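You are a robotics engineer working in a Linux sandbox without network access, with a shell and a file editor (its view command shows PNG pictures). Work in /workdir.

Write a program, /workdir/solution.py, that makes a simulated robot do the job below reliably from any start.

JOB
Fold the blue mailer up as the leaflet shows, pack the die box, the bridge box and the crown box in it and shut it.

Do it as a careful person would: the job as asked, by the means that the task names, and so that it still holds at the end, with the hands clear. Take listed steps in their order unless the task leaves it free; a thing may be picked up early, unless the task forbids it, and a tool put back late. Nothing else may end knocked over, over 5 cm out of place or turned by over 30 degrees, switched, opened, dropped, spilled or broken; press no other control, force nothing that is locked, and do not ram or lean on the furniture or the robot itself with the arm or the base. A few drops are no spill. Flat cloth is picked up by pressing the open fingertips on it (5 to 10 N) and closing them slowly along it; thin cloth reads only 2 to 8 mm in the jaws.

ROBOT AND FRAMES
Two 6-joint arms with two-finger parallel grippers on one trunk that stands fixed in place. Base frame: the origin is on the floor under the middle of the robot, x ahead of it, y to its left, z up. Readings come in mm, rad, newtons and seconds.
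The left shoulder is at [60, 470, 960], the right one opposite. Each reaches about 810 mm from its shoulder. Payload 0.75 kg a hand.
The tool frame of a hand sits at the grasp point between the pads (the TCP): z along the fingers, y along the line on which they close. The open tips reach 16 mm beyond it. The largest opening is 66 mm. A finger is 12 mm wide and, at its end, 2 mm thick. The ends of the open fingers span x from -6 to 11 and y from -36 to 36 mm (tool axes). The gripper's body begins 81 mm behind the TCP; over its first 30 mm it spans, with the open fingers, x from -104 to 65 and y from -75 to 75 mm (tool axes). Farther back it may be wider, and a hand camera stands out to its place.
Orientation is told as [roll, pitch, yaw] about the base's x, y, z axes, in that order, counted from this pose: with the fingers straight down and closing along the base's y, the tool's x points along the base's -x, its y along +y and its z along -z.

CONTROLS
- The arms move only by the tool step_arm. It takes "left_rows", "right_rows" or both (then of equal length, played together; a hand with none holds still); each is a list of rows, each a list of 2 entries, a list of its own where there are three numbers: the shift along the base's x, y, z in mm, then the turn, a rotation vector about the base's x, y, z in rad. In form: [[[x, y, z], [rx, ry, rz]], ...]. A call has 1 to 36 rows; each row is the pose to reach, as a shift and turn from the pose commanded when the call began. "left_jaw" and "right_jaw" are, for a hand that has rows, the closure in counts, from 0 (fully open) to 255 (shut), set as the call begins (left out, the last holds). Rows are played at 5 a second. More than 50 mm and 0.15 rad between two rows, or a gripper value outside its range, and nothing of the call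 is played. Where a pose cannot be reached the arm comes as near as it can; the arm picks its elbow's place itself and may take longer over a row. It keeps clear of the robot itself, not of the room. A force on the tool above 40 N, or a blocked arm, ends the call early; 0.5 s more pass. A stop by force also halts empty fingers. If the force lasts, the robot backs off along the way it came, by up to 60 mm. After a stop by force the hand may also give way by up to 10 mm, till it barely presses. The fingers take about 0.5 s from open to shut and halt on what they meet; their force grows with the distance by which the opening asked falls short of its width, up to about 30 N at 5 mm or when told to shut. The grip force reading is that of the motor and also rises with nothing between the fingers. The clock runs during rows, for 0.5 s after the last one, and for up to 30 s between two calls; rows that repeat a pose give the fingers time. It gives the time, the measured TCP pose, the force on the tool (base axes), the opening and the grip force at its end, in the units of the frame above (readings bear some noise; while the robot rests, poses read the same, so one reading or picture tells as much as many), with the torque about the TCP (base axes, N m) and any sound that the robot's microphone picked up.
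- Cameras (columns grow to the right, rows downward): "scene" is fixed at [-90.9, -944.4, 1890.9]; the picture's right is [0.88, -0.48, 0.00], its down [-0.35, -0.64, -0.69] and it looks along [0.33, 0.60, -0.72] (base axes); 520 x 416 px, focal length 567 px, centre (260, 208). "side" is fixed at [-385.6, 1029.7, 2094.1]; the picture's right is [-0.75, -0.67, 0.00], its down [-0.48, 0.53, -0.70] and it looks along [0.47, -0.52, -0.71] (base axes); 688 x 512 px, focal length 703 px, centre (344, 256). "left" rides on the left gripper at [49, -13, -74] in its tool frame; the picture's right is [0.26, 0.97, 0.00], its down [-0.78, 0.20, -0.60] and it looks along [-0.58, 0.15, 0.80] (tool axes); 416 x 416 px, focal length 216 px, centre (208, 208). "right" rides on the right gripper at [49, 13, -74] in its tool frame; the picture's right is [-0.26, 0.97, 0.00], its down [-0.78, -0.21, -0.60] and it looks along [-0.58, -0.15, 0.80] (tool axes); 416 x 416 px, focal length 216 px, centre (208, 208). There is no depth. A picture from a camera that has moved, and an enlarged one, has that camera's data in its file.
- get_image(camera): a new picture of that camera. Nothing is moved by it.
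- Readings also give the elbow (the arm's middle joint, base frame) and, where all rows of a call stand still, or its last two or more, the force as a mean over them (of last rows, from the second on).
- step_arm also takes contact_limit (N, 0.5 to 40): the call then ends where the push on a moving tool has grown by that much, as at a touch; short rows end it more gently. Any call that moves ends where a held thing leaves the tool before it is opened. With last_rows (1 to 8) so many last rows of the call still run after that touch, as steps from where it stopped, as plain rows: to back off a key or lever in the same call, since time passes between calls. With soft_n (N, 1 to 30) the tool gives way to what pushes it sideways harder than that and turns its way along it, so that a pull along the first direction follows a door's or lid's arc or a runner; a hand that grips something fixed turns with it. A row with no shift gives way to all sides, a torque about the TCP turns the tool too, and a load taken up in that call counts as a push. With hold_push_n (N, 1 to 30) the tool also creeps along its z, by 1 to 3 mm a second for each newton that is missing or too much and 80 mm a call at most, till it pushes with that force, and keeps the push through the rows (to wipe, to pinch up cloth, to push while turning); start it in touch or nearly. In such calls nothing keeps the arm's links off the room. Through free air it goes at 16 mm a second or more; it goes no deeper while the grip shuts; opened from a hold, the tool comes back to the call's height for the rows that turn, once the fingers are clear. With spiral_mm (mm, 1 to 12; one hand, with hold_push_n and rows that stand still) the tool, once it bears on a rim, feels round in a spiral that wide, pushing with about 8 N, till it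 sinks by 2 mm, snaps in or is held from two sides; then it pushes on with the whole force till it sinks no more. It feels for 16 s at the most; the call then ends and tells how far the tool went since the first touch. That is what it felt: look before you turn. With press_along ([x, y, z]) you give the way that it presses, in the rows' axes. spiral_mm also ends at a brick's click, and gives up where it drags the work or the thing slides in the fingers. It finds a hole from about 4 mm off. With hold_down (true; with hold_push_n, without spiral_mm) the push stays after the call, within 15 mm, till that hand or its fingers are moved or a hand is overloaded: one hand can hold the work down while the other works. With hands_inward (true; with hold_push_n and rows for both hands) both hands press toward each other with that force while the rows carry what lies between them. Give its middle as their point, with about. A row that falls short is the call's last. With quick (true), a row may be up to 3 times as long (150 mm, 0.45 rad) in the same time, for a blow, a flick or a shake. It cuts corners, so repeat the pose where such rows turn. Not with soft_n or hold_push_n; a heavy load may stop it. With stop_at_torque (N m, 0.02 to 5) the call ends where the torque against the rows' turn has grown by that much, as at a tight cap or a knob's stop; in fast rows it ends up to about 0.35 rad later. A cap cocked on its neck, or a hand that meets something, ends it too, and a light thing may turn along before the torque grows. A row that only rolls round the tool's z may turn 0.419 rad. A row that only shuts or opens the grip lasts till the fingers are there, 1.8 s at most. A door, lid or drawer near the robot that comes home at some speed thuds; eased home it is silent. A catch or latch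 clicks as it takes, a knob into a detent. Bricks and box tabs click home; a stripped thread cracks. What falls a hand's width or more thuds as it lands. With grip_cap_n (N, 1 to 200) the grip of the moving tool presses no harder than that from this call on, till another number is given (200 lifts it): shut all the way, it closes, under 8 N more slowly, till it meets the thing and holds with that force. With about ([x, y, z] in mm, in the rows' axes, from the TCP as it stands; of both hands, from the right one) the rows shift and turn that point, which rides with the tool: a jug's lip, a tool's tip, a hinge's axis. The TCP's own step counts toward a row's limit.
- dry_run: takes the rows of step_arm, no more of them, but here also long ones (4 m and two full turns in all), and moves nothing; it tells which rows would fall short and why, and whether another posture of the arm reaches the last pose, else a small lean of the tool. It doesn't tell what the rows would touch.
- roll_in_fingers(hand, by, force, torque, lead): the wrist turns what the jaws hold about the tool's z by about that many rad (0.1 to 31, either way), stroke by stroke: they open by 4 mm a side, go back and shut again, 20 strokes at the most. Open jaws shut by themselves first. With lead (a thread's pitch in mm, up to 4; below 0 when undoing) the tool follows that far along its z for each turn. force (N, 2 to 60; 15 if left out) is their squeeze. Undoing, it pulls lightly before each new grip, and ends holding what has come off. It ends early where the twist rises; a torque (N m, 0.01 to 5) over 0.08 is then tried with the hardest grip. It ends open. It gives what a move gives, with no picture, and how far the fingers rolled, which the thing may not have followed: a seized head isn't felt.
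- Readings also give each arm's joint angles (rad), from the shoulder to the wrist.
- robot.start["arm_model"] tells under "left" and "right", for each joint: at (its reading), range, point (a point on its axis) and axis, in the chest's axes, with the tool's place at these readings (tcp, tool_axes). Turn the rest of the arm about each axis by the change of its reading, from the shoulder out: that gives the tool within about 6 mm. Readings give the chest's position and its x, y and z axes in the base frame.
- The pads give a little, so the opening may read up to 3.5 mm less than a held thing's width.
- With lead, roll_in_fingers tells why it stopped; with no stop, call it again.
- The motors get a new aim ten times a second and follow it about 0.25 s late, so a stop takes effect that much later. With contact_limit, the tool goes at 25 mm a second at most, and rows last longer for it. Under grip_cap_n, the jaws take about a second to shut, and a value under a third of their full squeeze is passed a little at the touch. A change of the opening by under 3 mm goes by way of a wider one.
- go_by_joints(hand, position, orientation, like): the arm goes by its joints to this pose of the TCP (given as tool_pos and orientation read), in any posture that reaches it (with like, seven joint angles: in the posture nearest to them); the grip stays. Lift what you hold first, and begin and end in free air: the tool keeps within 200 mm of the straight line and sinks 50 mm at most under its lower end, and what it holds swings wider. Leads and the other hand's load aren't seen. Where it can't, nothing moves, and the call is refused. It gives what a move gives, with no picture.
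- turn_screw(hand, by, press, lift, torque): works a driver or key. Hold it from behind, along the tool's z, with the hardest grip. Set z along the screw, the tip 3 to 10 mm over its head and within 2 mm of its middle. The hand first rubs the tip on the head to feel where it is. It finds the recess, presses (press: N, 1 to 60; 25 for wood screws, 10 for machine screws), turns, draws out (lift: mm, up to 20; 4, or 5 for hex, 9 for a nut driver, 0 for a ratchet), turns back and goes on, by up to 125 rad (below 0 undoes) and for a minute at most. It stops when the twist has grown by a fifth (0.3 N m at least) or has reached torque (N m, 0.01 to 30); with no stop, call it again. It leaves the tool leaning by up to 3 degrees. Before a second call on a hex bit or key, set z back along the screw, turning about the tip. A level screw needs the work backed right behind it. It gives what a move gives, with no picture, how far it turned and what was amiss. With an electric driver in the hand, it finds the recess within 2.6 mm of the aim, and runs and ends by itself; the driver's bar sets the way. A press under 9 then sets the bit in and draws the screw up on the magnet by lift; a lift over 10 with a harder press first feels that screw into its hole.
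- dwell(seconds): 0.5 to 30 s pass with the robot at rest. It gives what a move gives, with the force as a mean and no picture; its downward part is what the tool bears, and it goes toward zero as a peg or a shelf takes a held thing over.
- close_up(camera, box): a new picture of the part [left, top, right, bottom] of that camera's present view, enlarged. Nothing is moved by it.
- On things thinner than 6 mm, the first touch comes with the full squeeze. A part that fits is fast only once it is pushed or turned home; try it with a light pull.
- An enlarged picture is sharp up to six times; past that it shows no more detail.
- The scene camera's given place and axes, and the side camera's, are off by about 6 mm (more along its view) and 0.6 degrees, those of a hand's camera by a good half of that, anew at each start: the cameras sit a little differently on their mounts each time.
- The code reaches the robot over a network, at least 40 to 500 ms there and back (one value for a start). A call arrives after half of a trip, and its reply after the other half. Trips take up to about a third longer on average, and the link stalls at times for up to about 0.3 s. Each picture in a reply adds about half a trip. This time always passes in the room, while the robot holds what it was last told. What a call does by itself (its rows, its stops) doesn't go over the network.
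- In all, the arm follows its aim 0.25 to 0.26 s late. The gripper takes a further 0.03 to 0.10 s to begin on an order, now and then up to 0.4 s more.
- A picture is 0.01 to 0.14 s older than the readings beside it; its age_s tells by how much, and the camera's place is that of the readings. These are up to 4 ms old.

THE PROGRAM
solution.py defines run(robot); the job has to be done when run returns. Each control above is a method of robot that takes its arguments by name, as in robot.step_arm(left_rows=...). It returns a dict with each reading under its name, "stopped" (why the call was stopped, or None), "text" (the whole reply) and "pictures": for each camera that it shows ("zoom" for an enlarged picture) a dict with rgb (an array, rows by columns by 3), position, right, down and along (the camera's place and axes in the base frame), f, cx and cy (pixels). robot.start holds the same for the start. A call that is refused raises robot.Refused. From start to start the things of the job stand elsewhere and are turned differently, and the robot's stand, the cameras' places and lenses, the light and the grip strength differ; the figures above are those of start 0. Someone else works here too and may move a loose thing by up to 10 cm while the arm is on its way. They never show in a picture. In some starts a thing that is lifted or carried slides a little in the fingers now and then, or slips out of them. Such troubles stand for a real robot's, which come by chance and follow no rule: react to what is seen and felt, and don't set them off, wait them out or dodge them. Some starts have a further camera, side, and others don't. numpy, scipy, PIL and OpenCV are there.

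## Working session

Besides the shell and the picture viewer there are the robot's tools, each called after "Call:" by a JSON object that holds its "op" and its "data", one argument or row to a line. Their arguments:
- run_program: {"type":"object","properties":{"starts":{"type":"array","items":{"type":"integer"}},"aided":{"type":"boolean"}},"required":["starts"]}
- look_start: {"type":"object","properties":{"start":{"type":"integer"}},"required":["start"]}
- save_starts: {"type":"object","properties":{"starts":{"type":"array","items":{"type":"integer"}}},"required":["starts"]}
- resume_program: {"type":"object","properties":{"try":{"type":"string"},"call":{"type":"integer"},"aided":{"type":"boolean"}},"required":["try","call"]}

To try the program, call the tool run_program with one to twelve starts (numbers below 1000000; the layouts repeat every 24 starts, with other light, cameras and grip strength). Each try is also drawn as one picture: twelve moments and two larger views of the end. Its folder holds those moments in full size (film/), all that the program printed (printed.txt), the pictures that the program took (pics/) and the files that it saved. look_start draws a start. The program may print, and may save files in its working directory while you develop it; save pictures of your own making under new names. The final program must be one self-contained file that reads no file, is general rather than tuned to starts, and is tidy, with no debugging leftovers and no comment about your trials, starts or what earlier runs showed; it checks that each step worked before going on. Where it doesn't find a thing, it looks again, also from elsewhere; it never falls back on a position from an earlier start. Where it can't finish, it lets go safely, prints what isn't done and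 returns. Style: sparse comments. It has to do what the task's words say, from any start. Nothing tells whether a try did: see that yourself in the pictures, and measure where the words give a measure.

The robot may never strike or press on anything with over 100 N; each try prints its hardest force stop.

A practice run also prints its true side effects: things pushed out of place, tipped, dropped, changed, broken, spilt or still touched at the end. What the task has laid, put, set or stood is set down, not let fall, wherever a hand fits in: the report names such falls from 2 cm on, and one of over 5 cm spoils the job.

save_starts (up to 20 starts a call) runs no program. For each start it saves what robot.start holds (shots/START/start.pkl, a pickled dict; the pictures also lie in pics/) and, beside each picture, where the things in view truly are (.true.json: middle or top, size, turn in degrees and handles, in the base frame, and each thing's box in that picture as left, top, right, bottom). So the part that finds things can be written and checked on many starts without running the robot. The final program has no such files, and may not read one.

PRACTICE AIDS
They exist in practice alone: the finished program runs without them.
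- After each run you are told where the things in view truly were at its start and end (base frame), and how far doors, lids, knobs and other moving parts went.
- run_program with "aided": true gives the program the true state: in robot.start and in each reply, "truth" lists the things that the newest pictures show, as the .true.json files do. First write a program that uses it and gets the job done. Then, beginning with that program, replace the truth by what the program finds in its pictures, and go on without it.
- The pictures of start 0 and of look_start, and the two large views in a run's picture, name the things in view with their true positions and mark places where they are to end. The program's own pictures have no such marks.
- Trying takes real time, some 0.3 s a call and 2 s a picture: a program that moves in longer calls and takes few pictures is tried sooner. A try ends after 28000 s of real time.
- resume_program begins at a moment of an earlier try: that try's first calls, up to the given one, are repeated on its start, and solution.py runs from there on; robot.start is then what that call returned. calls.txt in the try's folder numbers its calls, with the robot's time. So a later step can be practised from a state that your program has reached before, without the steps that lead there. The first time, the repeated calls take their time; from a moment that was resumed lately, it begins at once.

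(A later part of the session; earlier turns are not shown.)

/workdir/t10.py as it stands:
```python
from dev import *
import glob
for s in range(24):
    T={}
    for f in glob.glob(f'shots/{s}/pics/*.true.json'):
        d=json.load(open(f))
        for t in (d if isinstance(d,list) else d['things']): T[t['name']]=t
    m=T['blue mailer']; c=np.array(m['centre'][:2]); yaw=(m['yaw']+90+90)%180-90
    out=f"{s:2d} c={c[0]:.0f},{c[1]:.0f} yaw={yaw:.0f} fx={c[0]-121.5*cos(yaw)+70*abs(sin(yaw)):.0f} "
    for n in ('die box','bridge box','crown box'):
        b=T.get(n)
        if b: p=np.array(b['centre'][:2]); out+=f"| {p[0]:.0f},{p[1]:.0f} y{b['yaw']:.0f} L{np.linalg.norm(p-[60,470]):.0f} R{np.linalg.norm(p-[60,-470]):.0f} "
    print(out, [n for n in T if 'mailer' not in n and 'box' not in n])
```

```bash
cd /workdir && cat src/vision.py src/calib.py src/eyes.py
```

```text
# ---------------------------------------------------------------- seeing the mailer
class View:
    """A picture, its camera's pose, and how unsure that pose is (6 x 6: shift, turn)."""

    def __init__(self, picture):
        self.rgb = np.asarray(picture['rgb'])
        self.f, self.cx, self.cy = picture['f'], picture['cx'], picture['cy']
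        self.p = np.array(picture['position'], float)
        axes = np.column_stack([picture['right'], picture['down'], picture['along']])
        self.R = Rotation.from_matrix(axes).as_matrix()
        self.cov = np.diag([6.0] * 3 + [0.01] * 3) ** 2
        self.height, self.width = self.rgb.shape[:2]
        r, g, b = cv2.GaussianBlur(self.rgb.astype(np.float32), (0, 0), 0.7).transpose(2, 0, 1)
        plain = (b < 1.1 * r) & (b > 0.6 * r) & (g > 45)
        ratio = np.median(b[plain] / r[plain]) if plain.sum() > 500 else 0.85
        self.blue = b - ratio * r
        self.tint = self.blue / (b + 8) * np.clip((b - 1.02 * g) / (0.12 * b + 1), 0, 1)
        self.dark = ((self.tint < 0.2) & (g < 0.55 * np.percentile(g, 85))).astype(np.float32)

    def project(self, X):
        c = (X - self.p) @ self.R
        depth = np.maximum(c[..., 2], 1e-3)
        return np.stack([self.cx + self.f * c[..., 0] / depth, self.cy + self.f * c[..., 1] / depth], -1), c

    def ray(self, x, y):
        x, y = np.asarray(x, float), np.asarray(y, float)
        return np.stack([(x - self.cx) / self.f, (y - self.cy) / self.f, np.ones_like(x)], -1) @ self.R.T

    def on_plane(self, x, y, z):
        d = self.ray(x, y)
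        return self.p + d * ((z - self.p[2]) / d[..., 2])[..., None]

    def within(self, px, border=2):
        return ((px[..., 0] > border) & (px[..., 0] < self.width - border)
                & (px[..., 1] > border) & (px[..., 1] < self.height - border))

    def sample(self, image, px):
        px = (px - 0.5).astype(np.float32)
        shape = px.shape[:-1]
        px = px.reshape(shape[0], -1, 2)
        out = cv2.remap(image, px, None, cv2.INTER_LINEAR, borderMode=cv2.BORDER_REPLICATE)
        return out.reshape(shape + image.shape[2:])


def cast(frames, eye, X, own):
    """For sight lines to the points X: is another panel in front of them, is one behind."""
    Rs, ps = frames
    front = np.zeros(len(X), bool)
    behind = np.zeros(len(X), bool)
    length = np.linalg.norm(X - eye, axis=1)
    for i in range(len(NAMES)):
        e = (eye - ps[i]) @ Rs[i]
        d = (X - eye) @ Rs[i]
        t = (np.sign(e[2]) * CARD / 2 - e[2]) / np.where(np.abs(d[:, 2]) < 1e-6, 1e-6, d[:, 2])
        uv = e[:2] + d[:, :2] * t[:, None]
        gap = (t - 1) * length
        other = (own != i) & (t > 0)
        front |= other & (gap < -1.0) & _inside(i, uv, 1.0)
        behind |= other & (gap > 1.0) & _inside(i, uv, 1.5)
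    return front, behind


def edges_in_view(mailer, view, frames=None):
    """The edge samples that this view should show: panel, place, pixel, outward normal, card behind."""
    Rs, ps = frames = frames or mailer.frames()
    panel, crease = EDGES[:, 0].astype(int), EDGES[:, 5].astype(int)
    R = Rs[panel]
    X = ps[panel] + np.einsum('nij,nj->ni', R[:, :, :2], EDGES[:, 1:3])
    sight = view.p - X
    facing = (sight * R[:, :, 2]).sum(1) / np.linalg.norm(sight, axis=1)
    X = X + np.sign(facing)[:, None] * R[:, :, 2] * CARD / 2
    out = np.einsum('nij,nj->ni', R[:, :, :2], EDGES[:, 3:5])
    px, c = view.project(X)
    folded = (crease == 0) | ((np.abs(mailer.angle[crease]) > 0.8) & (facing < 0))
    keep = np.flatnonzero(folded & (np.abs(facing) > 0.12) & (c[:, 2] > 30) & view.within(px))
    front, behind = cast(frames, view.p, X[keep], panel[keep])
    keep, behind = keep[~front], behind[~front]
    X, px, out = X[keep], px[keep], out[keep]
    along = view.project(X + 0.5 * np.cross(R[keep, :, 2], out))[0] - px
    normal = along[:, ::-1] * [1, -1] / (np.linalg.norm(along, axis=1)[:, None] + 1e-9)
    normal *= np.sign(((view.project(X + 0.5 * out)[0] - px) * normal).sum(1))[:, None]
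    return panel[keep], X, px, normal, behind | (crease[keep] > 0)


def find_edges(view, px, normal, either, reach):
    """Along each normal, the offset in pixels of the likeliest edge of blue card, and its strength."""
    steps = np.arange(-reach - 3, reach + 4.0)
    line = px[:, None] + normal[:, None] * steps[:, None]
    blue, tint = view.sample(view.blue, line), view.sample(view.tint, line)
    drop = (blue[:, 2:-4] - blue[:, 4:-2]) / (np.maximum(blue[:, 1:-5], blue[:, 5:-1]) + 10)
    drop = np.where(either[:, None], np.maximum(drop, -0.7 * drop), drop)
    good = (np.maximum(tint[:, :-6], tint[:, 1:-5]) > 0.25) & view.within(line[:, 3:-3], 1)
    peak = np.zeros_like(good)
    peak[:, 1:-1] = (drop[:, 1:-1] >= drop[:, :-2]) & (drop[:, 1:-1] > drop[:, 2:])
    score = np.minimum(drop, 0.35) * good * peak * np.exp(-0.7 * (steps[3:-3] / reach) ** 2)
    k = np.clip(score.argmax(1), 1, score.shape[1] - 2)
    n = np.arange(len(k))
    a, b, c = drop[n, k - 1], drop[n, k], drop[n, k + 1]
    offset = steps[3:-3][k] + np.clip(0.5 * (a - c) / np.minimum(a - 2 * b + c, -1e-6), -0.5, 0.5)
    return offset, np.where(score[n, k] > 0.02, np.clip((b - 0.06) / 0.16, 0, 1), 0)


def fit(mailer, views, sigma, reaches=(12, 8, 5, 3, 2, 1.5, 1.5)):
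    """Moves the mailer and the views' cameras till the model's edges lie on the pictures' edges.

    sigma: how unsure shift (3), turn (3) and the creases are beforehand. reaches: search widths in mm.
    Returns how unsure they are afterwards; each view gets its cov and the share of edges found."""
    count = 5 + len(NAMES)
    size = count + 6 * len(views)
    prior = np.zeros((size, size))
    prior[:count, :count] = np.diag(1 / np.maximum(sigma, 1e-5) ** 2)
    for k, view in enumerate(views):
        at = slice(count + 6 * k, count + 6 * k + 6)
        prior[at, at] = np.linalg.inv(view.cov)
    moved = np.zeros(size)
    for reach in reaches:
        Rs, ps = frames = mailer.frames()
        axes = np.einsum('nij,nj->ni', Rs, AXIS)[1:]
        pivots = (ps + np.einsum('nij,nj->ni', Rs, PIVOT))[1:]
        rows, offsets, weights, scales, owners = [], [], [], [], []
        for k, view in enumerate(views):
            panel, X, px, normal, either = edges_in_view(mailer, view, frames)
            view.found, view.expected = np.zeros(len(NAMES)), np.bincount(panel, minlength=len(NAMES))
            if len(X) < 5:
                continue
            c = view.project(X)[1]
            mm = c[:, 2] / view.f
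            offset, strength = find_edges(view, px, normal, either, int(np.clip(reach / np.median(mm), 2.5, 40)))
            pull = np.column_stack([normal, -(normal * c[:, :2]).sum(1) / c[:, 2]]) @ view.R.T
            J = np.zeros((len(X), size))
            J[:, :3], J[:, 3:6] = pull, np.cross(X - mailer.p, pull)
            J[:, 6:count] = np.einsum('nji,ni->nj', np.cross(axes, X[:, None] - pivots), pull) * MOVES[panel, 1:]
            J[:, count + 6 * k:count + 6 * k + 6] = -np.hstack([pull, np.cross(X - view.p, pull)])
            rows.append(J)
            offsets.append(offset * mm)
            weights.append(strength / (1.2 ** 2 + mm ** 2))
            scales.append(np.maximum(0.4 * reach, 0.8 * mm))
            owners.append((view, panel, strength))
        if not rows:
            return np.asarray(sigma)
        J, offset, weight, scale = map(np.concatenate, (rows, offsets, weights, scales))
        step = np.zeros(size)
        for _ in range(4):
            robust = 1 / (1 + ((offset - J @ step) / scale) ** 2) ** 2
            Jw = J * (weight * robust)[:, None]
            H = Jw.T @ J + prior
            step = np.linalg.solve(H, Jw.T @ offset - prior @ moved)
        moved += step
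        mailer.p, mailer.R = mailer.p + step[:3], turn(step[3:6]) @ mailer.R
        mailer.angle[1:] += step[6:count]
        for k, view in enumerate(views):
            s = step[count + 6 * k:count + 6 * k + 6]
            view.p, view.R = view.p + s[:3], turn(s[3:]) @ view.R
        for view, panel, strength in owners:
            view.found = np.bincount(panel, (strength > 0.3) * (robust[:len(panel)] > 0.2), len(NAMES))
            robust = robust[len(panel):]
    cov = np.linalg.inv(H)
    for k, view in enumerate(views):
        view.cov_after = cov[count + 6 * k:count + 6 * k + 6, count + 6 * k:count + 6 * k + 6]
    return np.sqrt(np.diag(cov)[:count])


def unsure(shift=0.0, yaw=0.0, lift=0.0, tilt=0.0, creases=0.0, **named):
    """The sigma for fit, from mm and degrees."""
    sigma = np.r_[shift, shift, lift, np.radians([tilt, tilt, yaw]), np.full(len(NAMES) - 1, np.radians(creases))]
    for i, name in enumerate(NAMES):
        kind = name if isinstance(name, str) else name[0]
        if kind in named:
            sigma[5 + i] = np.radians(named[kind])
    return sigma
def locate(mailer, views, yaws, scale=4.0):
    """Searches the whole table for the mailer's silhouette; gives the best match and how well it matches."""
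    xs, ys = np.arange(-100, 1000, scale), np.arange(-600, 900, scale)
    grid = np.stack(np.broadcast_arrays(xs[:, None], ys, TABLE + CARD), -1)
    maps = []
    for view in views:
        px, c = view.project(grid)
        seen = view.within(px) & (c[..., 2] > 30)
        px = np.clip(px, -5, 2000)
        blue, hidden = view.sample(view.tint, px) > 0.25, view.sample(view.dark, px) > 0.5
        maps.append((seen * np.where(blue, 1, np.where(hidden, -0.1, -1))).astype(np.float32))
    half, best = int(330 / scale), (-1, mailer)
    for yaw in yaws:
        trial = mailer.copy()
        trial.R = turn([0, 0, yaw])
        Rs, ps = trial.frames()
        score, area = 0, 0
        for view, seen in zip(views, maps):
            shape = np.zeros((2 * half + 1, 2 * half + 1), np.uint8)
            for R, p, outline in zip(Rs, ps, OUTLINE):
                d = p + outline @ R[:, :2].T - view.p
                flat = view.p + d * ((TABLE + CARD - view.p[2]) / np.minimum(d[:, 2:], -20)) - trial.p
                cv2.fillConvexPoly(shape, np.round(flat[:, 1::-1] / scale + half).astype(np.int32), 1)
            rim = cv2.dilate(shape, np.ones((9, 9), np.uint8)) - shape
            score = score + cv2.filter2D(seen, -1, shape.astype(np.float32), borderType=cv2.BORDER_CONSTANT)
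            score = score - cv2.filter2D(np.maximum(seen, 0), -1, rim.astype(np.float32), borderType=cv2.BORDER_CONSTANT)
            area += int(shape.sum())
        i, j = np.unravel_index(score.argmax(), score.shape)
        if score[i, j] / area > best[0]:
            trial.p = np.array([xs[i], ys[j], TABLE + CARD / 2])
            best = score[i, j] / area, trial
    return best[1], best[0]


# ---------------------------------------------------------------- calibration
def _finger_edges():
    """Points on the outline of the open fingers, and the way that their edges run, in tool axes."""
    points, ways = [], []
    for s in (1, -1):
        for start, way, steps in (((-1.67, 32.85, 16), (1, 0, 0), np.linspace(1.5, 8.2, 6)),
                                  ((-1.67, 32.85, 16), (-0.359, 0.097, -1), np.linspace(2, 30, 8)),
                                  ((8.05, 35.03, 16), (0.199, 0.434, -1), np.linspace(2, 30, 8))):
            points += [(start + t * np.array(way)) * [1, s, 1] for t in steps]
            ways += [unit(way) * [1, s, 1]] * len(steps)
    return np.array(points), np.array(ways)


FINGER_POINTS, FINGER_WAYS = _finger_edges()
MOUNT_SIGMA = np.array([4.0] * 3 + [0.005] * 3)
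OFFSET_SIGMA = np.array([0.01] * 3 + [0.06] * 3)


def mounted(place, mount):
    return place[0] + mount[:3], turn(mount[3:]) @ place[1]


def finger_errors(views, place):
    """Finds the fingers' outline in a hand's pictures; gives a function from the mount to the misfit."""
    eye = copy.copy(views[0])
    grey = cv2.GaussianBlur(np.max([v.rgb.max(2) for v in views], 0).astype(np.float32), (0, 0), 0.6)
    light = np.minimum(grey, 3 * np.percentile(grey, 10) + 40)

    def outline(mount):
        eye.p, eye.R = mounted(place, mount)
        px = eye.project(FINGER_POINTS)[0]
        along = eye.project(FINGER_POINTS + 0.1 * FINGER_WAYS)[0] - px
        normal = along[:, ::-1] * [1, -1] / np.linalg.norm(along, axis=1)[:, None]
        inward = eye.project(FINGER_POINTS * [0, 0, 1] + np.sign(FINGER_POINTS) * [0, 36, 0] + [3, 0, -12])[0] - px
        top = np.tile(np.arange(22) >= 14, 2)
        return px, normal * -np.sign(np.where(top, normal[:, 1], (normal * inward).sum(1)))[:, None]

    def misfit(mount):
        px, normal = outline(mount)
        return ((px - seen) * normal).sum(1) / 1.0

    mount = np.zeros(6)
    for reach in (22, 12, 6, 3, 2):
        px, normal = outline(mount)
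        steps = np.arange(-reach - 1, reach + 1.1, 0.25)
        profile = eye.sample(light if reach > 3 else grey, px[:, None] + normal[:, None] * steps[:, None])
        rise = profile[:, 8:] - profile[:, :-8]
        rise = np.maximum(rise - 0.7 * rise.max(1, keepdims=True), 0) + 1e-9
        seen = px + normal * (rise @ steps[4:-4] / rise.sum(1))[:, None]
        mount = least_squares(lambda m: np.r_[misfit(m), m / MOUNT_SIGMA], mount, x_scale=MOUNT_SIGMA, loss='soft_l1').x
    return misfit, mount


def adjust(arms, mailer, shots, fingers):
    """Finds the joints' offsets, the cameras' mounts and the blank's place that explain the shots best.

    A shot is an arm, its joint readings, its camera's nominal place and a view fitted to the blank."""
    roots = [np.linalg.cholesky(np.linalg.inv(view.cov_after + np.diag([0.5] * 3 + [0.002] * 3) ** 2)).T
             for *_, view in shots]
    sigma = np.r_[np.tile(np.r_[OFFSET_SIGMA, MOUNT_SIGMA], 2), 30, 30, 0.1]

    def errors(x):
        own = dict(zip(arms, x[:24].reshape(2, 12)))
        W, shift = turn([0, 0, x[26]]), np.r_[x[24:26], 0]
        out = [x / sigma] + [fingers[arm](own[arm][6:]) for arm in fingers]
        for (arm, q, place, view), root in zip(shots, roots):
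            p, R = arm.tool(q + own[arm][:6])
            cp, cR = mounted(place, own[arm][6:])
            out.append(root @ np.r_[mailer.p + shift + W @ (view.p - mailer.p) - p - R @ cp, rotvec(W @ view.R @ (R @ cR).T)])
        return np.concatenate(out)

    start = np.r_[np.concatenate([np.r_[arm.offset, arm.mount] for arm in arms]), 0, 0, 0]
    best = least_squares(errors, start, x_scale=sigma, loss='soft_l1', f_scale=1.5)
    for arm, x in zip(arms, best.x[:24].reshape(2, 12)):
        arm.offset, arm.mount = x[:6], x[6:]
    mailer.p, mailer.R = mailer.p + np.r_[best.x[24:26], 0], turn([0, 0, best.x[26]]) @ mailer.R
    return np.sqrt((best.fun[-6 * len(shots):].reshape(-1, 6) ** 2).mean(1))


# ---------------------------------------------------------------- looking
GAZE = unit([-0.4, 0, 0.92])
EYE = np.array([46.0, 0, -90])


def bearing(vector):
    return np.degrees(np.arctan2(vector[1], vector[0]))


class Watcher(Body):
    """The robot with its cameras and what it knows of the mailer."""

    def __init__(self, robot):
        super().__init__(robot)
        self.fixed = {name: View(picture) for name, picture in robot.start['pictures'].items()
                      if name in ('scene', 'side')}
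        self.trusted = set()
        self.mailer = Mailer(380, 200, 0)

    def hand_view(self, arm):
        picture = self.call('get_image', camera=arm.name)['pictures'][arm.name]
        view = View(picture)
        view.place = arm.camera(picture)
        p, R = arm.tool(arm.q + arm.offset)
        cp, cR = mounted(view.place, arm.mount)
        view.p, view.R = p + R @ cp, R @ cR
        view.cov = np.diag([0.7] * 3 + [0.003] * 3) ** 2
        return view

    def fixed_view(self, name, centre=None, radius=None):
        """A fixed camera's picture, whole or enlarged round a point."""
        known = self.fixed[name]
        if centre is None:
            view = View(self.call('get_image', camera=name)['pictures'][name])
        else:
            px, c = known.project(centre)
            size = np.array([known.width, known.height])
            half = min(radius * known.f / c[2] / known.height, 0.5) * size
            px = np.clip(px, half, size - half)
            box = [int(k) for k in (*(px - half), *(px + half))]
            view = View(self.call('close_up', camera=name, box=box)['pictures']['zoom'])
        view.p, view.R = known.p.copy(), known.R.copy()
        view.cov = np.diag([1.0] * 3 + [0.0005] * 3) ** 2
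        return view

    def viewpoint(self, arm, R, target, distance):
        """A pose with these axes from which the hand's camera sees the target, drawn back till it is in reach."""
        p = target - R @ (EYE + GAZE * distance)
        while arm.joints(p, R)[2] < 0.55:
            p = p + 10 * unit(arm.shoulder + [150, 0, -50] - p)
        return p, R

    def park(self, *arms):
        self.move({arm: [self.parking(arm)] for arm in arms})

    def parking(self, arm):
        return np.array([350, 70 + 480 * arm.side, 930.0]), pointing(-70 * arm.side)

    def find_blank(self):
        for arm in self.arms:
            self.jump(arm, *self.parking(arm))
        self.move({arm: [arm.aim] for arm in self.arms}, jaws={arm: OPEN for arm in self.arms})
        for y in (None, 400, 250):
            if y:
                self.move({self.left: [((300, y, 1020), pointing(-40))]})
            for views in ([self.fixed_view(name) for name in self.fixed], [self.hand_view(self.left)]):
                self.mailer, score = locate(self.mailer, views, np.radians(np.arange(-180, 180, 6)))
                if score > 0.45:
                    return
        raise Trouble('the blank was not found')

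    def align(self, view, shift, twist):
        """Corrects a poorly known camera by the flat blank; tells whether enough of that was seen."""
        m = self.mailer
        seen, _ = locate(m, [view], m.yaw + np.radians([-8, -4, 0, 4, 8]))
        if np.linalg.norm(seen.p - m.p) < 130:
            spin = turn([0, 0, m.yaw - seen.yaw])
            view.p, view.R = m.p + spin @ (view.p - seen.p), spin @ view.R
        view.cov = np.diag([shift] * 3 + [twist] * 3) ** 2
        fit(m, [view], unsure(), reaches=(25, 20, 15, 12, 8, 5, 3, 2, 1.5, 1.5))
        return view.found.sum() > max(100, 0.45 * view.expected.sum())

    def calibrate(self):
        """Pictures of the flat blank from several poses tell where hands and cameras truly are."""
        poses = {self.left: [(-70, 90, 0), (-90, 55, -100), (-110, 75, 0), (-30, 70, 60), (0, 90, 0)],
                 self.right: [(70, 90, 0), (70, 58, 100), (90, 75, 20), (60, 60, -80), (40, 85, 0)]}
        for attempt in range(3):
            shots, views = [], {arm: [] for arm in self.arms}
            for k in range(5):
                self.move({arm: [self.viewpoint(arm, pointing(*poses[arm][k]),
                                                self.mailer.p + [40, 90 * arm.side, 0], 250 + 30 * attempt)]
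                           for arm in self.arms}, rest=1)
                for arm in self.arms:
                    view = self.hand_view(arm)
                    views[arm].append(view)
                    if self.align(view, 25, 0.06):
                        shots.append((arm, arm.q, view.place, view))
            fingers = {}
            for arm in self.arms:
                fingers[arm], arm.mount = finger_errors(views[arm], views[arm][0].place)
            misfit = adjust(self.arms, self.mailer, shots, fingers) if shots else []
            good = [shot[0] for shot, error in zip(shots, misfit) if error < 2]
            print('calibration misfit', np.round(misfit, 1))
            if min(good.count(arm) for arm in self.arms) >= 4:
                break
            self.find_blank()
        else:
            raise Trouble('the arms could not be calibrated')

    def calibrate_fixed(self):
        for name, known in self.fixed.items():
            view = self.fixed_view(name, self.mailer.at(70, 0, 0), 270)
            if self.align(view, 20, 0.02):
                known.p, known.R = view.p, view.R
                self.trusted.add(name)
```

```bash
cd /workdir && cat src/x_dev.py src/e13.py src/e14.py mk.py mock.py t12.py; python t10.py
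```

```text
import pickle
from PIL import Image
np.set_printoptions(precision=1, suppress=True, linewidth=200)
class Dev:
    n = 0
    calls = 0
    def call(self, control, **a):
        r = super().call(control, **a)
        self.calls += 1
        if 'truth' in r: self.now = {t['name']: t for t in r['truth']}
        if 't' in r: self.t = r['t']
        if 'left_tool_pos' in r: self.last = r
        if r.get('stopped') or 'click' in r.get('text', '') or 'thud' in r.get('text', '') or 'sound' in r:
            print('   !!', r.get('stopped'), r.get('sound'), [l for l in r['text'].split('\n') if 'click' in l or 'thud' in l][:2])
        return r
    whys = []
    def hindrance(self, arm, poses, width, touch=(), alone=False, margin=4, mailer=None):
        why = super().hindrance(arm, poses, width, touch, alone, margin, mailer)
        if why == 'the card' and len(poses) == 1 and mailer:
            out = []
            for n in NAMES:
                c = mailer.cloud([k for k in NAMES if k != n]); r = c[c[:, 2] > TABLE + 5]
                out.append((body_gap(c, *poses[0][:2]) - 2, 'body', str(n)))
                if n not in touch: out.append((finger_gap(r, *poses[0][:2], width), 'finger', str(n)))
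            why = ' '.join(min(out)[1:])
        return why
    def why(self, why, poses): self.whys = self.whys + [why]
    def chosen(self, arm, poses, stance, gap):
        m = self.mailer; f = lambda v: np.round(v @ m.R, 2).tolist()
        print(f"     {arm.name} z{f(poses[0][1][:, 2])}>{f(poses[-1][1][:, 2])} x{poses[0][1][:, 0] @ m.R} other at{m.local(stance[0])} z{f(stance[1][:, 2])} gap {gap:.0f}")
    def arrange(self, *a):
        self.whys = []
        try: return super().arrange(*a)
        except Trouble:
            import collections; print('      ', collections.Counter(self.whys)); raise
    probing = True
    def probe(self, tag, arm, name, width):
        if not self.probing: return
        self.call('get_image', camera=arm.name); R = arm.R; m = self.mailer
        y = R[:, 1] * np.sign(R[:, 1] @ -self.outward(name)); now = getattr(self, 'now', {})
        print(f" {tag} tip{m.local(arm.p - width / 2 * y - sole(R))} e{(arm.p - arm.aim[0]) @ m.R} a={now.get(self.true_name(name), {}).get('now')} c{now.get('blue mailer', {}).get('centre')} w{arm.width}")
    def probe_all(self, arm, m):
        if not self.probing: return
        v = self.fixed_view('side', m.at(20, 0, 50), 260); self.keep(v.rgb, 'p')
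        self.ang(f"  e{(arm.p - arm.aim[0]) @ m.R} w{arm.width}", 2.5)
    def show(self, tag='', *arms):
        print(f'{tag} #{self.calls} t{self.t:.0f}', *[f"{a.name[0]} at{self.mailer.local(a.p)} e{(a.p - a.aim[0]) @ self.mailer.R} F{np.round(np.array(self.last[a.name + '_ft_force']) @ self.mailer.R)} w{a.width}" for a in arms or self.arms])
    def ang(self, tag='', thr=0.9):
        now = getattr(self, 'now', {})
        m = now.get('blue mailer', {})
        ab = lambda n: ''.join(w[0] for w in n.split()[2:]) + ('' if len(n.split()) > 3 else n.split()[-1][1:])
        print('  ', tag, m.get('centre'), m.get('yaw'), m.get('tilt'), ' '.join(f"{ab(n)}={t['now']:.0f}" for n, t in sorted(now.items()) if 'now' in t and abs(t['now']) > thr))
    def snap(self, tag, centre=None, radius=200, cams=None):
        for name in cams or self.fixed:
            v = self.fixed_view(name, self.mailer.at(20, 0, 50) if centre is None else centre, radius) if name in self.fixed else self.hand_view(getattr(self, name))
            self.keep(v.rgb, f'{tag}_{name}')
            self.ang(tag + ' ' + name)
    def keep(self, rgb, name):
        Image.fromarray(rgb).save(f'z{self.n:02d}_{name}.png'); self.n += 1
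    def store(self, tag):
        self.snapshots = getattr(self, 'snapshots', {})
        for v in self.fixed.values():
            for k in ('rgb', 'blue', 'tint', 'dark'): v.__dict__.pop(k, None)
        d = {k: v for k, v in self.__dict__.items() if k not in ('robot', 'snapshots', 'arms', 'left', 'right', 'fixed', 'mailer', 'last', 'now')}
        d.update(_arms=[a.__dict__ for a in self.arms], _fixed={k: v.__dict__ for k, v in self.fixed.items()}, _mailer=self.mailer.__dict__)
        pickle.dump(d, open(f'state_{tag}.pkl', 'wb'))
        print(f'== state {tag} after call {self.calls}, t {self.t:.0f}')
    def restore(self, robot, blob):
        import base64, zlib
        d = pickle.loads(zlib.decompress(base64.b64decode(blob)))
        def make(cls, dd):
            o = cls.__new__(cls); o.__dict__.update(dd); return o
        self.left, self.right = self.arms = [make(Arm, a) for a in d.pop('_arms')]
        self.fixed = {k: make(View, v) for k, v in d.pop('_fixed').items()}
        self.mailer = make(Mailer, d.pop('_mailer'))
        self.__dict__.update(d); self.robot = robot; self.last = robot.start
        return self
    TRUE = {'front': 'front wall', 'back': 'back wall', 'lid': 'lid', 'tuck': 'tuck flap', 'front_ear': 'front ear', 'back_ear': 'back ear', 'wing': 'lid wing', 'outer': 'outer wall', 'top': 'wall top', 'inner': 'inner wall'}
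    def true_name(self, n):
        return 'blue mailer ' + (self.TRUE[n] if isinstance(n, str) else ('left ' if n[1] > 0 else 'right ') + self.TRUE[n[0]])
    def peek(self, tag, centre=None, radius=220, hands=None, save=True, expect=None):
        m = self.mailer; T = {}; views = {}
        for name in list(self.fixed) + [a.name for a in (self.arms if hands is None else hands)]:
            views[name] = self.fixed_view(name, m.at(30, 0, 50) if centre is None else centre, radius) if name in self.fixed else self.hand_view(getattr(self, name))
            T.update(self.now)
        self.now = T; before = m.copy()
        for n in NAMES[1:]:
            t = T.get(self.true_name(n))
            if t: m[n] = t['now']
        t = T.get('blue mailer')
        if t:
            if not hasattr(self, 'bias'): self.bias = (m.p - t['centre'], m.yaw - np.radians(t['yaw']))
            m.p, m.R = np.r_[(t['centre'] + self.bias[0])[:2], 741.5], turn([0, 0, np.radians(t['yaw']) + self.bias[1]])
        if save:
            pickle.dump(dict(tag=tag, truth=T, before=before.__dict__, mailer=m.copy().__dict__, arms=[(a.q, a.offset, a.width) for a in self.arms],
                             views={k: {j: x for j, x in v.__dict__.items() if j not in ('blue', 'tint', 'dark')} for k, v in views.items()}), open(f'v{self.n:02d}_{tag}.pkl', 'wb'))
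            H = 416
            self.keep(np.hstack([cv2.resize(v.rgb, (v.width * H // v.height, H)) for v in views.values()]), tag)
        fit(m, list(views.values()), unsure(1.5, 0.7, creases=0.5), reaches=(4, 3, 2, 1.5))
        self.ang(tag); self.T = T
class X(Dev, Folder): pass
def run(robot):
    b = X.__new__(X).restore(robot, BLOB); L, R = b.arms; er = ('back_ear', -1)
    b.sweep(L, 'front', -121.5, 30, (15, 20, 10, 5), [(45, -60), (40, -75), (30, -110)], most=149); b.peek('sweep', expect={'front': 72})
    b.store('front')
    if b.mailer['front'] < 60: return
    for s in (1, -1):
        b.twist_ear(L, s, [(10, -195)]); b.peek('twist', expect={('front_ear', s): 78})
    b.store('twisted')
    steps = b.break_right(L, 36); b.carry(L, steps[::-1]); b.unpinch(L); b.peek('tip', expect={er: 30, HANDLE: 60}); b.store('right')
    b.sweep(L, er, 95, -137.3, (10, 5, 0, -10), [(15, -125), (0, -120), (-25, -130), (-20, -195)]); b.peek('sweep', expect={er: 86})
    b.stand_back(R); b.peek('end', expect={('outer', -1): 9}); b.store('ears')
class X(Dev, Folder): pass
def run(robot):
    b = X.__new__(X).restore(robot, BLOB); L, R = b.arms; o = 'outer', -1
    b.probing = not hasattr(robot, 'cmd'); b.mailer['back'] = 42
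    b.raise_back(L); b.peek('back'); b.store('back')
    b.roll(R, -1, None); b.store('rolled')
import sys,base64,zlib,os
# mk.py exp [state.pkl] : builds solution.py for an experiment
parts=[p for p in ['head','model','vision','arm','calib','eyes','boxes','job'] if os.path.exists(f'src/{p}.py')]
s=''.join(open(f'src/{p}.py').read().rstrip('\n')+'\n\n\n' for p in parts+['x_dev',sys.argv[1]])
if len(sys.argv)>2: s+='BLOB = %r\n'%base64.b64encode(zlib.compress(open(sys.argv[2],'rb').read())).decode()
else: s+='BLOB = None\n'
open('solution.py','w').write(s); compile(s,'s','exec')
# kinematic mock: python mock.py  -> runs solution.py with a perfect robot; reports limits, keep-outs, hand clearances
import numpy as np, pickle, sys, os, io, contextlib
src=open('solution.py').read(); G={'__name__':'sol'}; exec(compile(src,'solution.py','exec'),G)
from scipy.spatial.transform import Rotation
turn=G['turn']; TD=G['TOOL_DOWN']
def hand_points(w):
    P=[]
    for s in (1,-1):
        for z in (0,10,20,35,50,68):
            for x in (-1,0,1):
                for y in (w/2+.1*z, w/2+2.2+.43*z): P.append((x*(5+.345*z),s*y,-z))
    for y in np.linspace(-78,78,7):
        for x in (-22,22):
            for z in (97,127): P.append((x,y,-z))
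    for y in (-20,20):
        for z in (82,110): P.append((62,y,-z))
        for z in (116,161):
            for x in (-58,-108): P.append((x,y,-z))
    for z in (160,200,240):
        for x in (-30,30):
            for y in (-30,30): P.append((x,y,-z))
    return np.array(P,float)
class Mock:
    class Refused(Exception): pass
    def __init__(s): s.start=pickle.load(open('shots/22/start.pkl','rb')); s.t=0; s.b=None; s.cmd={}; s.w={'left':66,'right':66}; s.said=set()
    def warn(s,k,m):
        key=(k,s.b.calls)
        if key not in s.said: s.said.add(key); print('   MOCK call',s.b.calls+1,m)
    def q(s,arm,pose):
        return arm.joints(pose[0]+pose[1]@G['TIP'],pose[1])+arm.offset
    def check(s):
        pts={}
        for a in s.b.arms:
            q=a.goal if a.force.any() else s.q(a,s.cmd.get(a.name,a.sent)); p,R=a.pose(q); pts[a]=P=p+hand_points(s.w[a.name])@R.T
            if (q<a.LOW-.04).any() or (q>a.HIGH+.04).any(): s.warn('lim'+a.name,f'{a.name} joint limit {q.round(2)}')
            pr,Rr=a.tool(q); Pr=pr+(hand_points(66)+G['TIP'])@Rr.T
            if ((Pr[:,0]<205)&(Pr[:,2]<848)).any(): s.warn('plat'+a.name,f'{a.name} platform {p.round()}')
            n=len(hand_points(0))-(7*4+12+12)
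            if P[n:,2].min()<742: s.warn('tab'+a.name,f'{a.name} body on table {P[n:,2].min():.0f}')
            m=s.b.mailer; Rs,ps=m.frames()
            for i,name in enumerate(G['NAMES']):
                l=(P[n:]-ps[i])@Rs[i]
                if ((abs(l[:,2])<5)&G['_inside'](i,l[:,:2],5)).any(): s.warn('hit'+a.name+str(name),f'{a.name} body near {name}')
        d=np.linalg.norm(pts[s.b.left][:,None]-pts[s.b.right],axis=2).min()
        if d<22: s.warn('hands',f'hands {d:.0f} apart')
    def reply(s):
        r={'stopped':None,'text':'','t':s.t}
        for a in s.b.arms:
            q=s.q(a,s.cmd.get(a.name,a.sent)) if s.raw.get(a.name) else a.goal; k=-a.side; p,R=a.tool(q)
            r.update({a.name+'_joint angles':np.insert(q*[k,1,1,k,1,k],2,0),a.name+'_grip_width':s.w[a.name],a.name+'_tool_pos':p,a.name+'_orientation':Rotation.from_matrix(R@TD).as_euler('xyz'),a.name+'_ft_force':np.zeros(3),a.name+'_ft_torque':np.zeros(3),a.name+'_grasp_force':0})
        return r
    def step_arm(s,**k):
        s.raw={}; base={a.name:a.sent for a in s.b.arms}
        for n in s.w:
            if n+'_jaw' in k: s.w[n]=float(np.interp(k[n+"_jaw"],[0,40,80,160,200,240,255],[66,56,45,25,14,4,1.8]))
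        for i in range(max(len(k.get(n+'_rows',[])) for n in s.w)):
            for n in s.w:
                if n+'_rows' in k: d,r=k[n+'_rows'][i]; s.cmd[n]=(base[n][0]+d,turn(r)@base[n][1])
            s.check(); s.t+=.2
        s.t+=.8; return s.reply()
    def go_by_joints(s,hand,position,orientation,like):
        s.cmd[hand]=(np.array(position),Rotation.from_euler('xyz',orientation).as_matrix()@TD); s.raw={hand:1}; s.t+=3; return s.reply()
    def get_image(s,camera): return {}
    def dwell(s,seconds): s.raw={}; s.t+=seconds; return s.reply()
robot=Mock()
restore=G['Dev'].restore
def r2(self,rb,blob):
    restore(self,rb,blob); robot.b=self; robot.w={a.name:a.width for a in self.arms}; return self
G['Dev'].restore=r2
def peek(self,tag,*a,expect=None,**k):
    for n,v in (expect or {}).items(): self.mailer[n]=v
    print('  peek',tag,'t',round(robot.t))
G['Dev'].probing=False; G['Dev'].peek=peek; G['Dev'].store=lambda *a:None; G['Dev'].snap=lambda *a,**k:None
G['run'](robot)
import pickle, numpy as np
src=open('solution.py').read(); G={'__name__':'sol'}; exec(compile(src,'solution.py','exec'),G); G.pop('__name__'); globals().update(G)
class Rb: start=pickle.load(open('shots/22/start.pkl','rb'))
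b=X.__new__(X).restore(Rb,BLOB); L,R=b.arms
 0 c=394,269 yaw=11 fx=288 | 529,-16 y-60 L675 R653 | 452,-51 y-66 L652 R574 | 379,-84 y-72 L639 R501  []
 1 c=328,133 yaw=8 fx=217 | 509,-193 y163 L801 R528 | 542,-114 y157 L757 R599 | 573,-40 y151 L723 R669  []
 2 c=359,93 yaw=-28 fx=285 | 530,-238 y-118 L850 R524 | 460,-191 y-124 L773 R488 | 393,-147 y-130 L701 R464  []
 3 c=399,325 yaw=24 fx=316 | 606,-81 y-102 L776 R670 | 525,-55 y-108 L701 R623 | 449,-31 y-114 L634 R587  []
 4 c=378,133 yaw=19 fx=286 | 531,-130 y-53 L763 R581 | 458,-174 y-59 L757 R496 | 390,-216 y-65 L761 R416  ['dispatch board']
 5 c=389,149 yaw=9 fx=280 | 626,-119 y-50 L817 R666 | 556,-167 y-56 L807 R581 | 490,-212 y-62 L806 R501  []
 6 c=414,211 yaw=23 fx=330 | 568,-33 y41 L715 R670 | 616,-103 y34 L798 R666 | 661,-169 y28 L877 R672  []
 7 c=403,244 yaw=-14 fx=302 | 592,-89 y-93 L772 R654 | 508,-76 y-99 L706 R597 | 429,-64 y-105 L649 R549  ['dispatch board']
 8 c=359,112 yaw=11 fx=253 | 586,-234 y-56 L879 R577 | 511,-273 y-63 L869 R492 | 440,-310 y-69 L868 R412  []
 9 c=364,79 yaw=26 fx=285 | 528,-155 y-58 L781 R564 | 452,-193 y-64 L770 R480 | 380,-228 y-70 L768 R401  []
10 c=367,187 yaw=5 fx=252 | 488,-231 y112 L821 R490 | 570,-207 y106 L848 R574 | 647,-185 y100 L880 R653  ['dispatch board']
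11 c=357,98 yaw=-18 fx=263 | 601,-196 y-76 L858 R606 | 516,-207 y-83 L816 R526 | 437,-217 y-89 L784 R454  []
12 c=376,167 yaw=-39 fx=326 | 616,-217 y-98 L884 R611 | 534,-197 y-104 L818 R547 | 456,-178 y-110 L759 R492  ['dispatch board']
13 c=358,154 yaw=19 fx=266 | 534,-37 y20 L694 R642 | 555,-119 y14 L769 R607 | 574,-197 y8 L842 R582  ['dispatch board']
14 c=378,189 yaw=-9 fx=269 | 393,-116 y88 L674 R486 | 478,-128 y81 L730 R540 | 557,-139 y75 L786 R597  ['dispatch board']
15 c=378,190 yaw=2 fx=259 | 286,-123 y85 L635 R414 | 370,-139 y79 L683 R453 | 448,-154 y73 L735 R500  ['dispatch board']
16 c=342,73 yaw=-12 fx=238 | 645,-190 y-90 L882 R649 | 560,-182 y-96 L822 R577 | 480,-174 y-102 L769 R514  ['dispatch board']
17 c=410,302 yaw=-21 fx=322 | 439,-157 y96 L733 R492 | 524,-156 y90 L779 R560 | 604,-155 y84 L829 R629  []
18 c=397,198 yaw=22 fx=311 | 341,-181 y91 L709 R403 | 426,-188 y84 L753 R462 | 506,-196 y78 L802 R523  ['dispatch board']
19 c=337,310 yaw=24 fx=254 | 512,-88 y-116 L718 R592 | 440,-42 y-123 L638 R572 | 373,1 y-129 L564 R566  ['dispatch board']
20 c=372,223 yaw=27 fx=296 | 488,-110 y-63 L721 R559 | 408,-140 y-69 L702 R480 | 334,-169 y-75 L695 R407  ['dispatch board']
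21 c=340,311 yaw=-25 fx=259 | 536,-99 y-171 L742 R604 | 532,-14 y-178 L676 R656 | 528,66 y176 L618 R712  []
22 c=374,163 yaw=10 fx=267 | 587,-188 y-87 L843 R598 | 502,-183 y-94 L789 R527 | 422,-178 y-100 L742 R465  []
23 c=340,135 yaw=19 fx=248 | 330,-138 y87 L665 R428 | 413,-152 y80 L715 R475 | 492,-165 y74 L768 R529  ['dispatch board']
```

```bash
cd /workdir && ls runs/049_start22 | head -50; ls runs | tail -20; tail -5 runs/049_start22/calls.txt
```

```text
calls.txt
film
film.png
pics
printed.txt
solution.py
state_back.pkl
state_ears.pkl
state_half.pkl
state_scooped.pkl
v18_sweep.pkl
v19_scoop.pkl
v20_back.pkl
v21_back.pkl
z18_sweep.png
z19_scoop.png
z20_back.png
z21_back.png
030_start22
031_start22
032_start22
033_start22
034_start22
035_start22
036_start22
037_start22
038_start22
039_start22
040_start22
041_start22
042_start22
043_start22
044_start22
045_start22
046_start22
047_start22
048_start22
049_start22
244 499.1 s step_arm
245 499.5 s close_up
246 500.1 s close_up
247 500.7 s get_image
248 501.3 s get_image
```

View /workdir/runs/049_start22/z20_back.png

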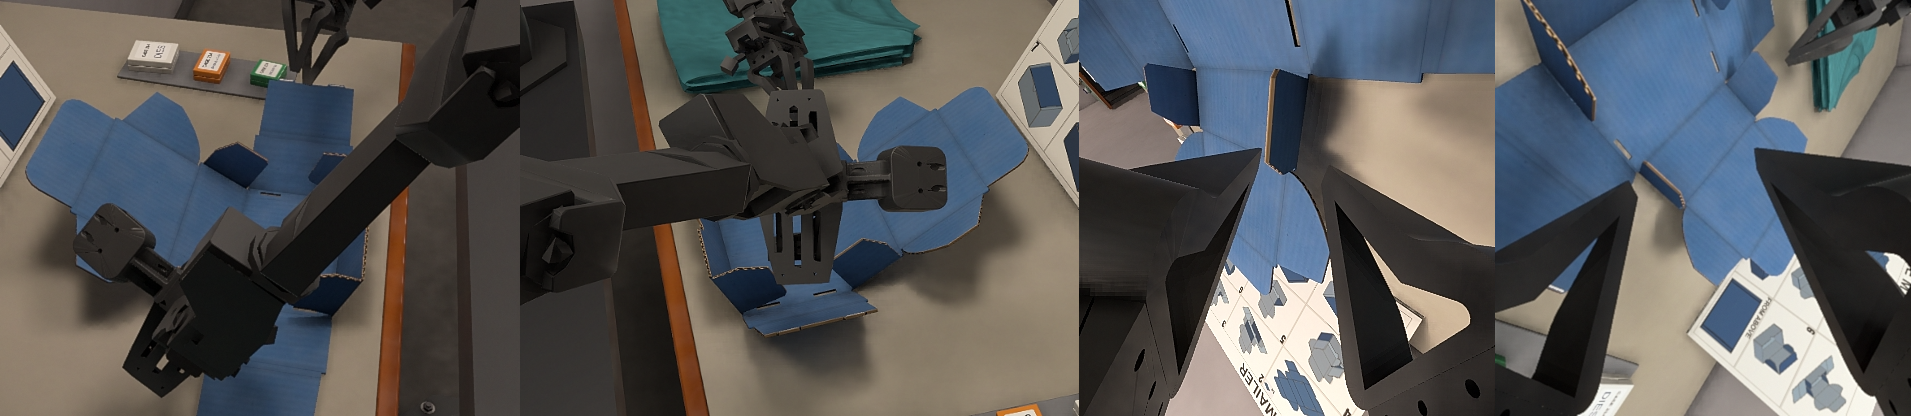

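View /workdir/runs/049_start22/z21_back.png

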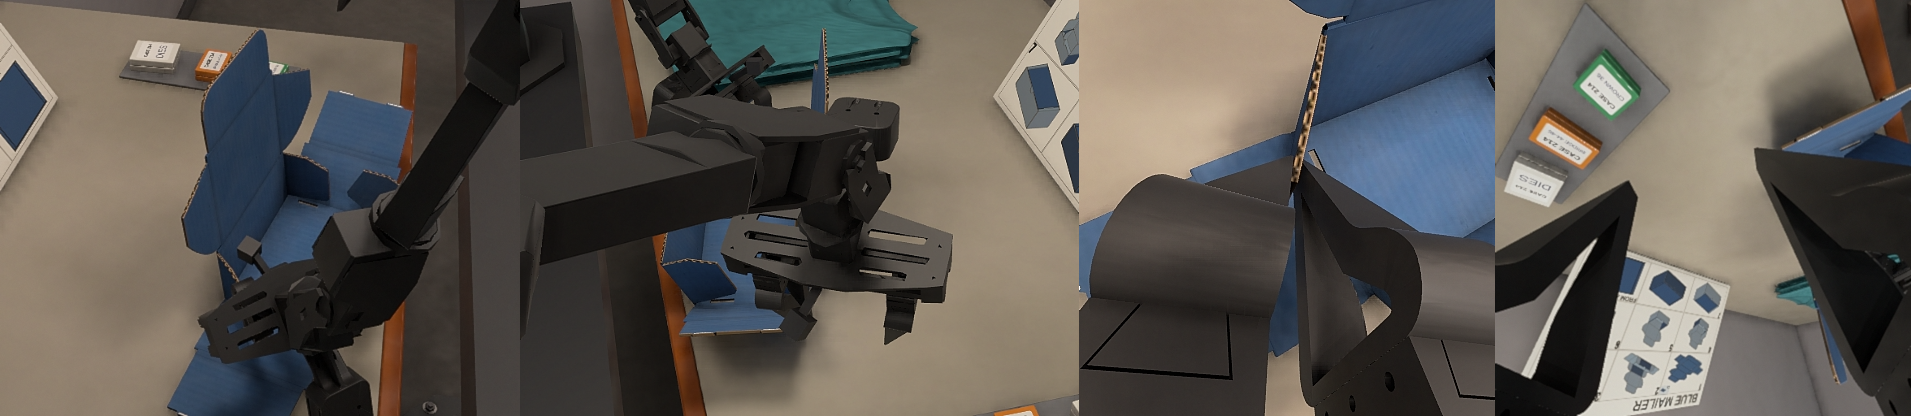

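```bash
cd /workdir && cat runs/049_start22/printed.txt; tail -20 runs/049_start22/solution.py | cut -c1-250
```

```text
     left z[0.17, 0.17, -0.97]>[0.17, 0.17, -0.97] x[-1.   0.  -0.2] other at[ -25.  -130.     4.4] z[0.46, 0.34, -0.82] gap 36
   sweep [400.0, 189.0, 742.0] -104.0 0 lfe=78 rfe=80 row=8 rwt=1
== state ears after call 209, t 411
     right z[-0.0, 0.71, -0.71]>[-0.0, 0.71, -0.71] x[-1. -0.  0.] other at[10.  10.   2.8] z[0.24, -0.1, -0.97] gap 28
   scoop [400.0, 190.0, 741.0] -104.0 0 fw=67 lbe=66 lfe=78 rbe=88 rfe=82 riw=1 row=39 rwt=1
== state scooped after call 222, t 446
       Counter({'the joints': 6, 'the table': 2})
       Counter({'the joints': 5, 'the table': 3})
   back [352.0, 132.0, 741.0] -90.0 0 lbe=65 lfe=78 rbe=88 rfe=82 riw=1 row=37 rwt=1
== state half after call 236, t 474
       Counter({'the joints': 8})
       Counter({'the joints': 8})
   back [330.0, 144.0, 741.0] -103.0 0 bw=83 fw=67 lbe=53 lfe=78 rlw=22
== state back after call 248, t 499
       Counter({'the joints': 26, 'the platform': 14})
Traceback (most recent call last):
  File "solution.py", line 1369, in run
    b.roll(R, -1, None); b.store('rolled')
    ~~~~~~^^^^^^^^^^^^^
  File "solution.py", line 1186, in roll
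    poses = plan(self.arrange(arm, options, plan, width, sides, holds))[0]
                 ~~~~~~~~~~~~^^^^^^^^^^^^^^^^^^^^^^^^^^^^^^^^^^^^^^^^^
  File "solution.py", line 1291, in arrange
    try: return super().arrange(*a)
                ~~~~~~~~~~~~~~~^^^^
  File "solution.py", line 1003, in arrange
    raise NoWay(f'the hands cannot get at the {moved[0]}')
<run_path>.NoWay: the hands cannot get at the ('inner', -1)
            pickle.dump(dict(tag=tag, truth=T, before=before.__dict__, mailer=m.copy().__dict__, arms=[(a.q, a.offset, a.width) for a in self.arms],
                             views={k: {j: x for j, x in v.__dict__.items() if j not in ('blue', 'tint', 'dark')} for k, v in views.items()}), open(f'v{self.n:02d}_{tag}.pkl', 'wb'))
            H = 416
            self.keep(np.hstack([cv2.resize(v.rgb, (v.width * H // v.height, H)) for v in views.values()]), tag)
        fit(m, list(views.values()), unsure(1.5, 0.7, creases=0.5), reaches=(4, 3, 2, 1.5))
        self.ang(tag); self.T = T


class X(Dev, Folder): pass
def run(robot):
    b = X.__new__(X).restore(robot, BLOB); L, R = b.arms; er = ('back_ear', -1); b.probing = False; o = 'outer', -1
    b.sweep(L, er, 97, -137.3, (10, 5, 0, 15, -10), [(0, -125), (-25, -130), (-20, -195)], most=172); b.stand_back(L); b.stand_back(R); b.peek('sweep', expect={er: 86, o: 8}); b.store('ears')
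    b.probing = not hasattr(robot, 'cmd')
    b.scoop(R, -1, [(10, -20), (10, 10)]); b.peek('scoop', expect={o: 46}); b.store('scooped')
    b.break_back(L, 350, 130, 0); b.peek('back', expect={'back': 36}); b.store('half')
    b.raise_back(L); b.peek('back'); b.store('back')
    b.roll(R, -1, None); b.store('rolled')


BLOB = 'eJztWXtYE1cWTyCAItKCKwXb1ahVqRYEu76KcscXoWZRfCC1UiGQCZMYkpBMCEHUgMqr09Xq2HVdt0t9VW2rtj7ar4veiK6PKhW1VttiSRUsoCArtSulaiczc2MMJGD3+/rX3j+YezPnnHt+5/zOfQwW0YbdzwrYtowOp/xIvdFA4nJ6DTMQGZRynF5L+WTI1GoDLa2khCQtwUzLFfZGidKVMgNNhWiMWTpzZGqGVo9HZhnVpF
```

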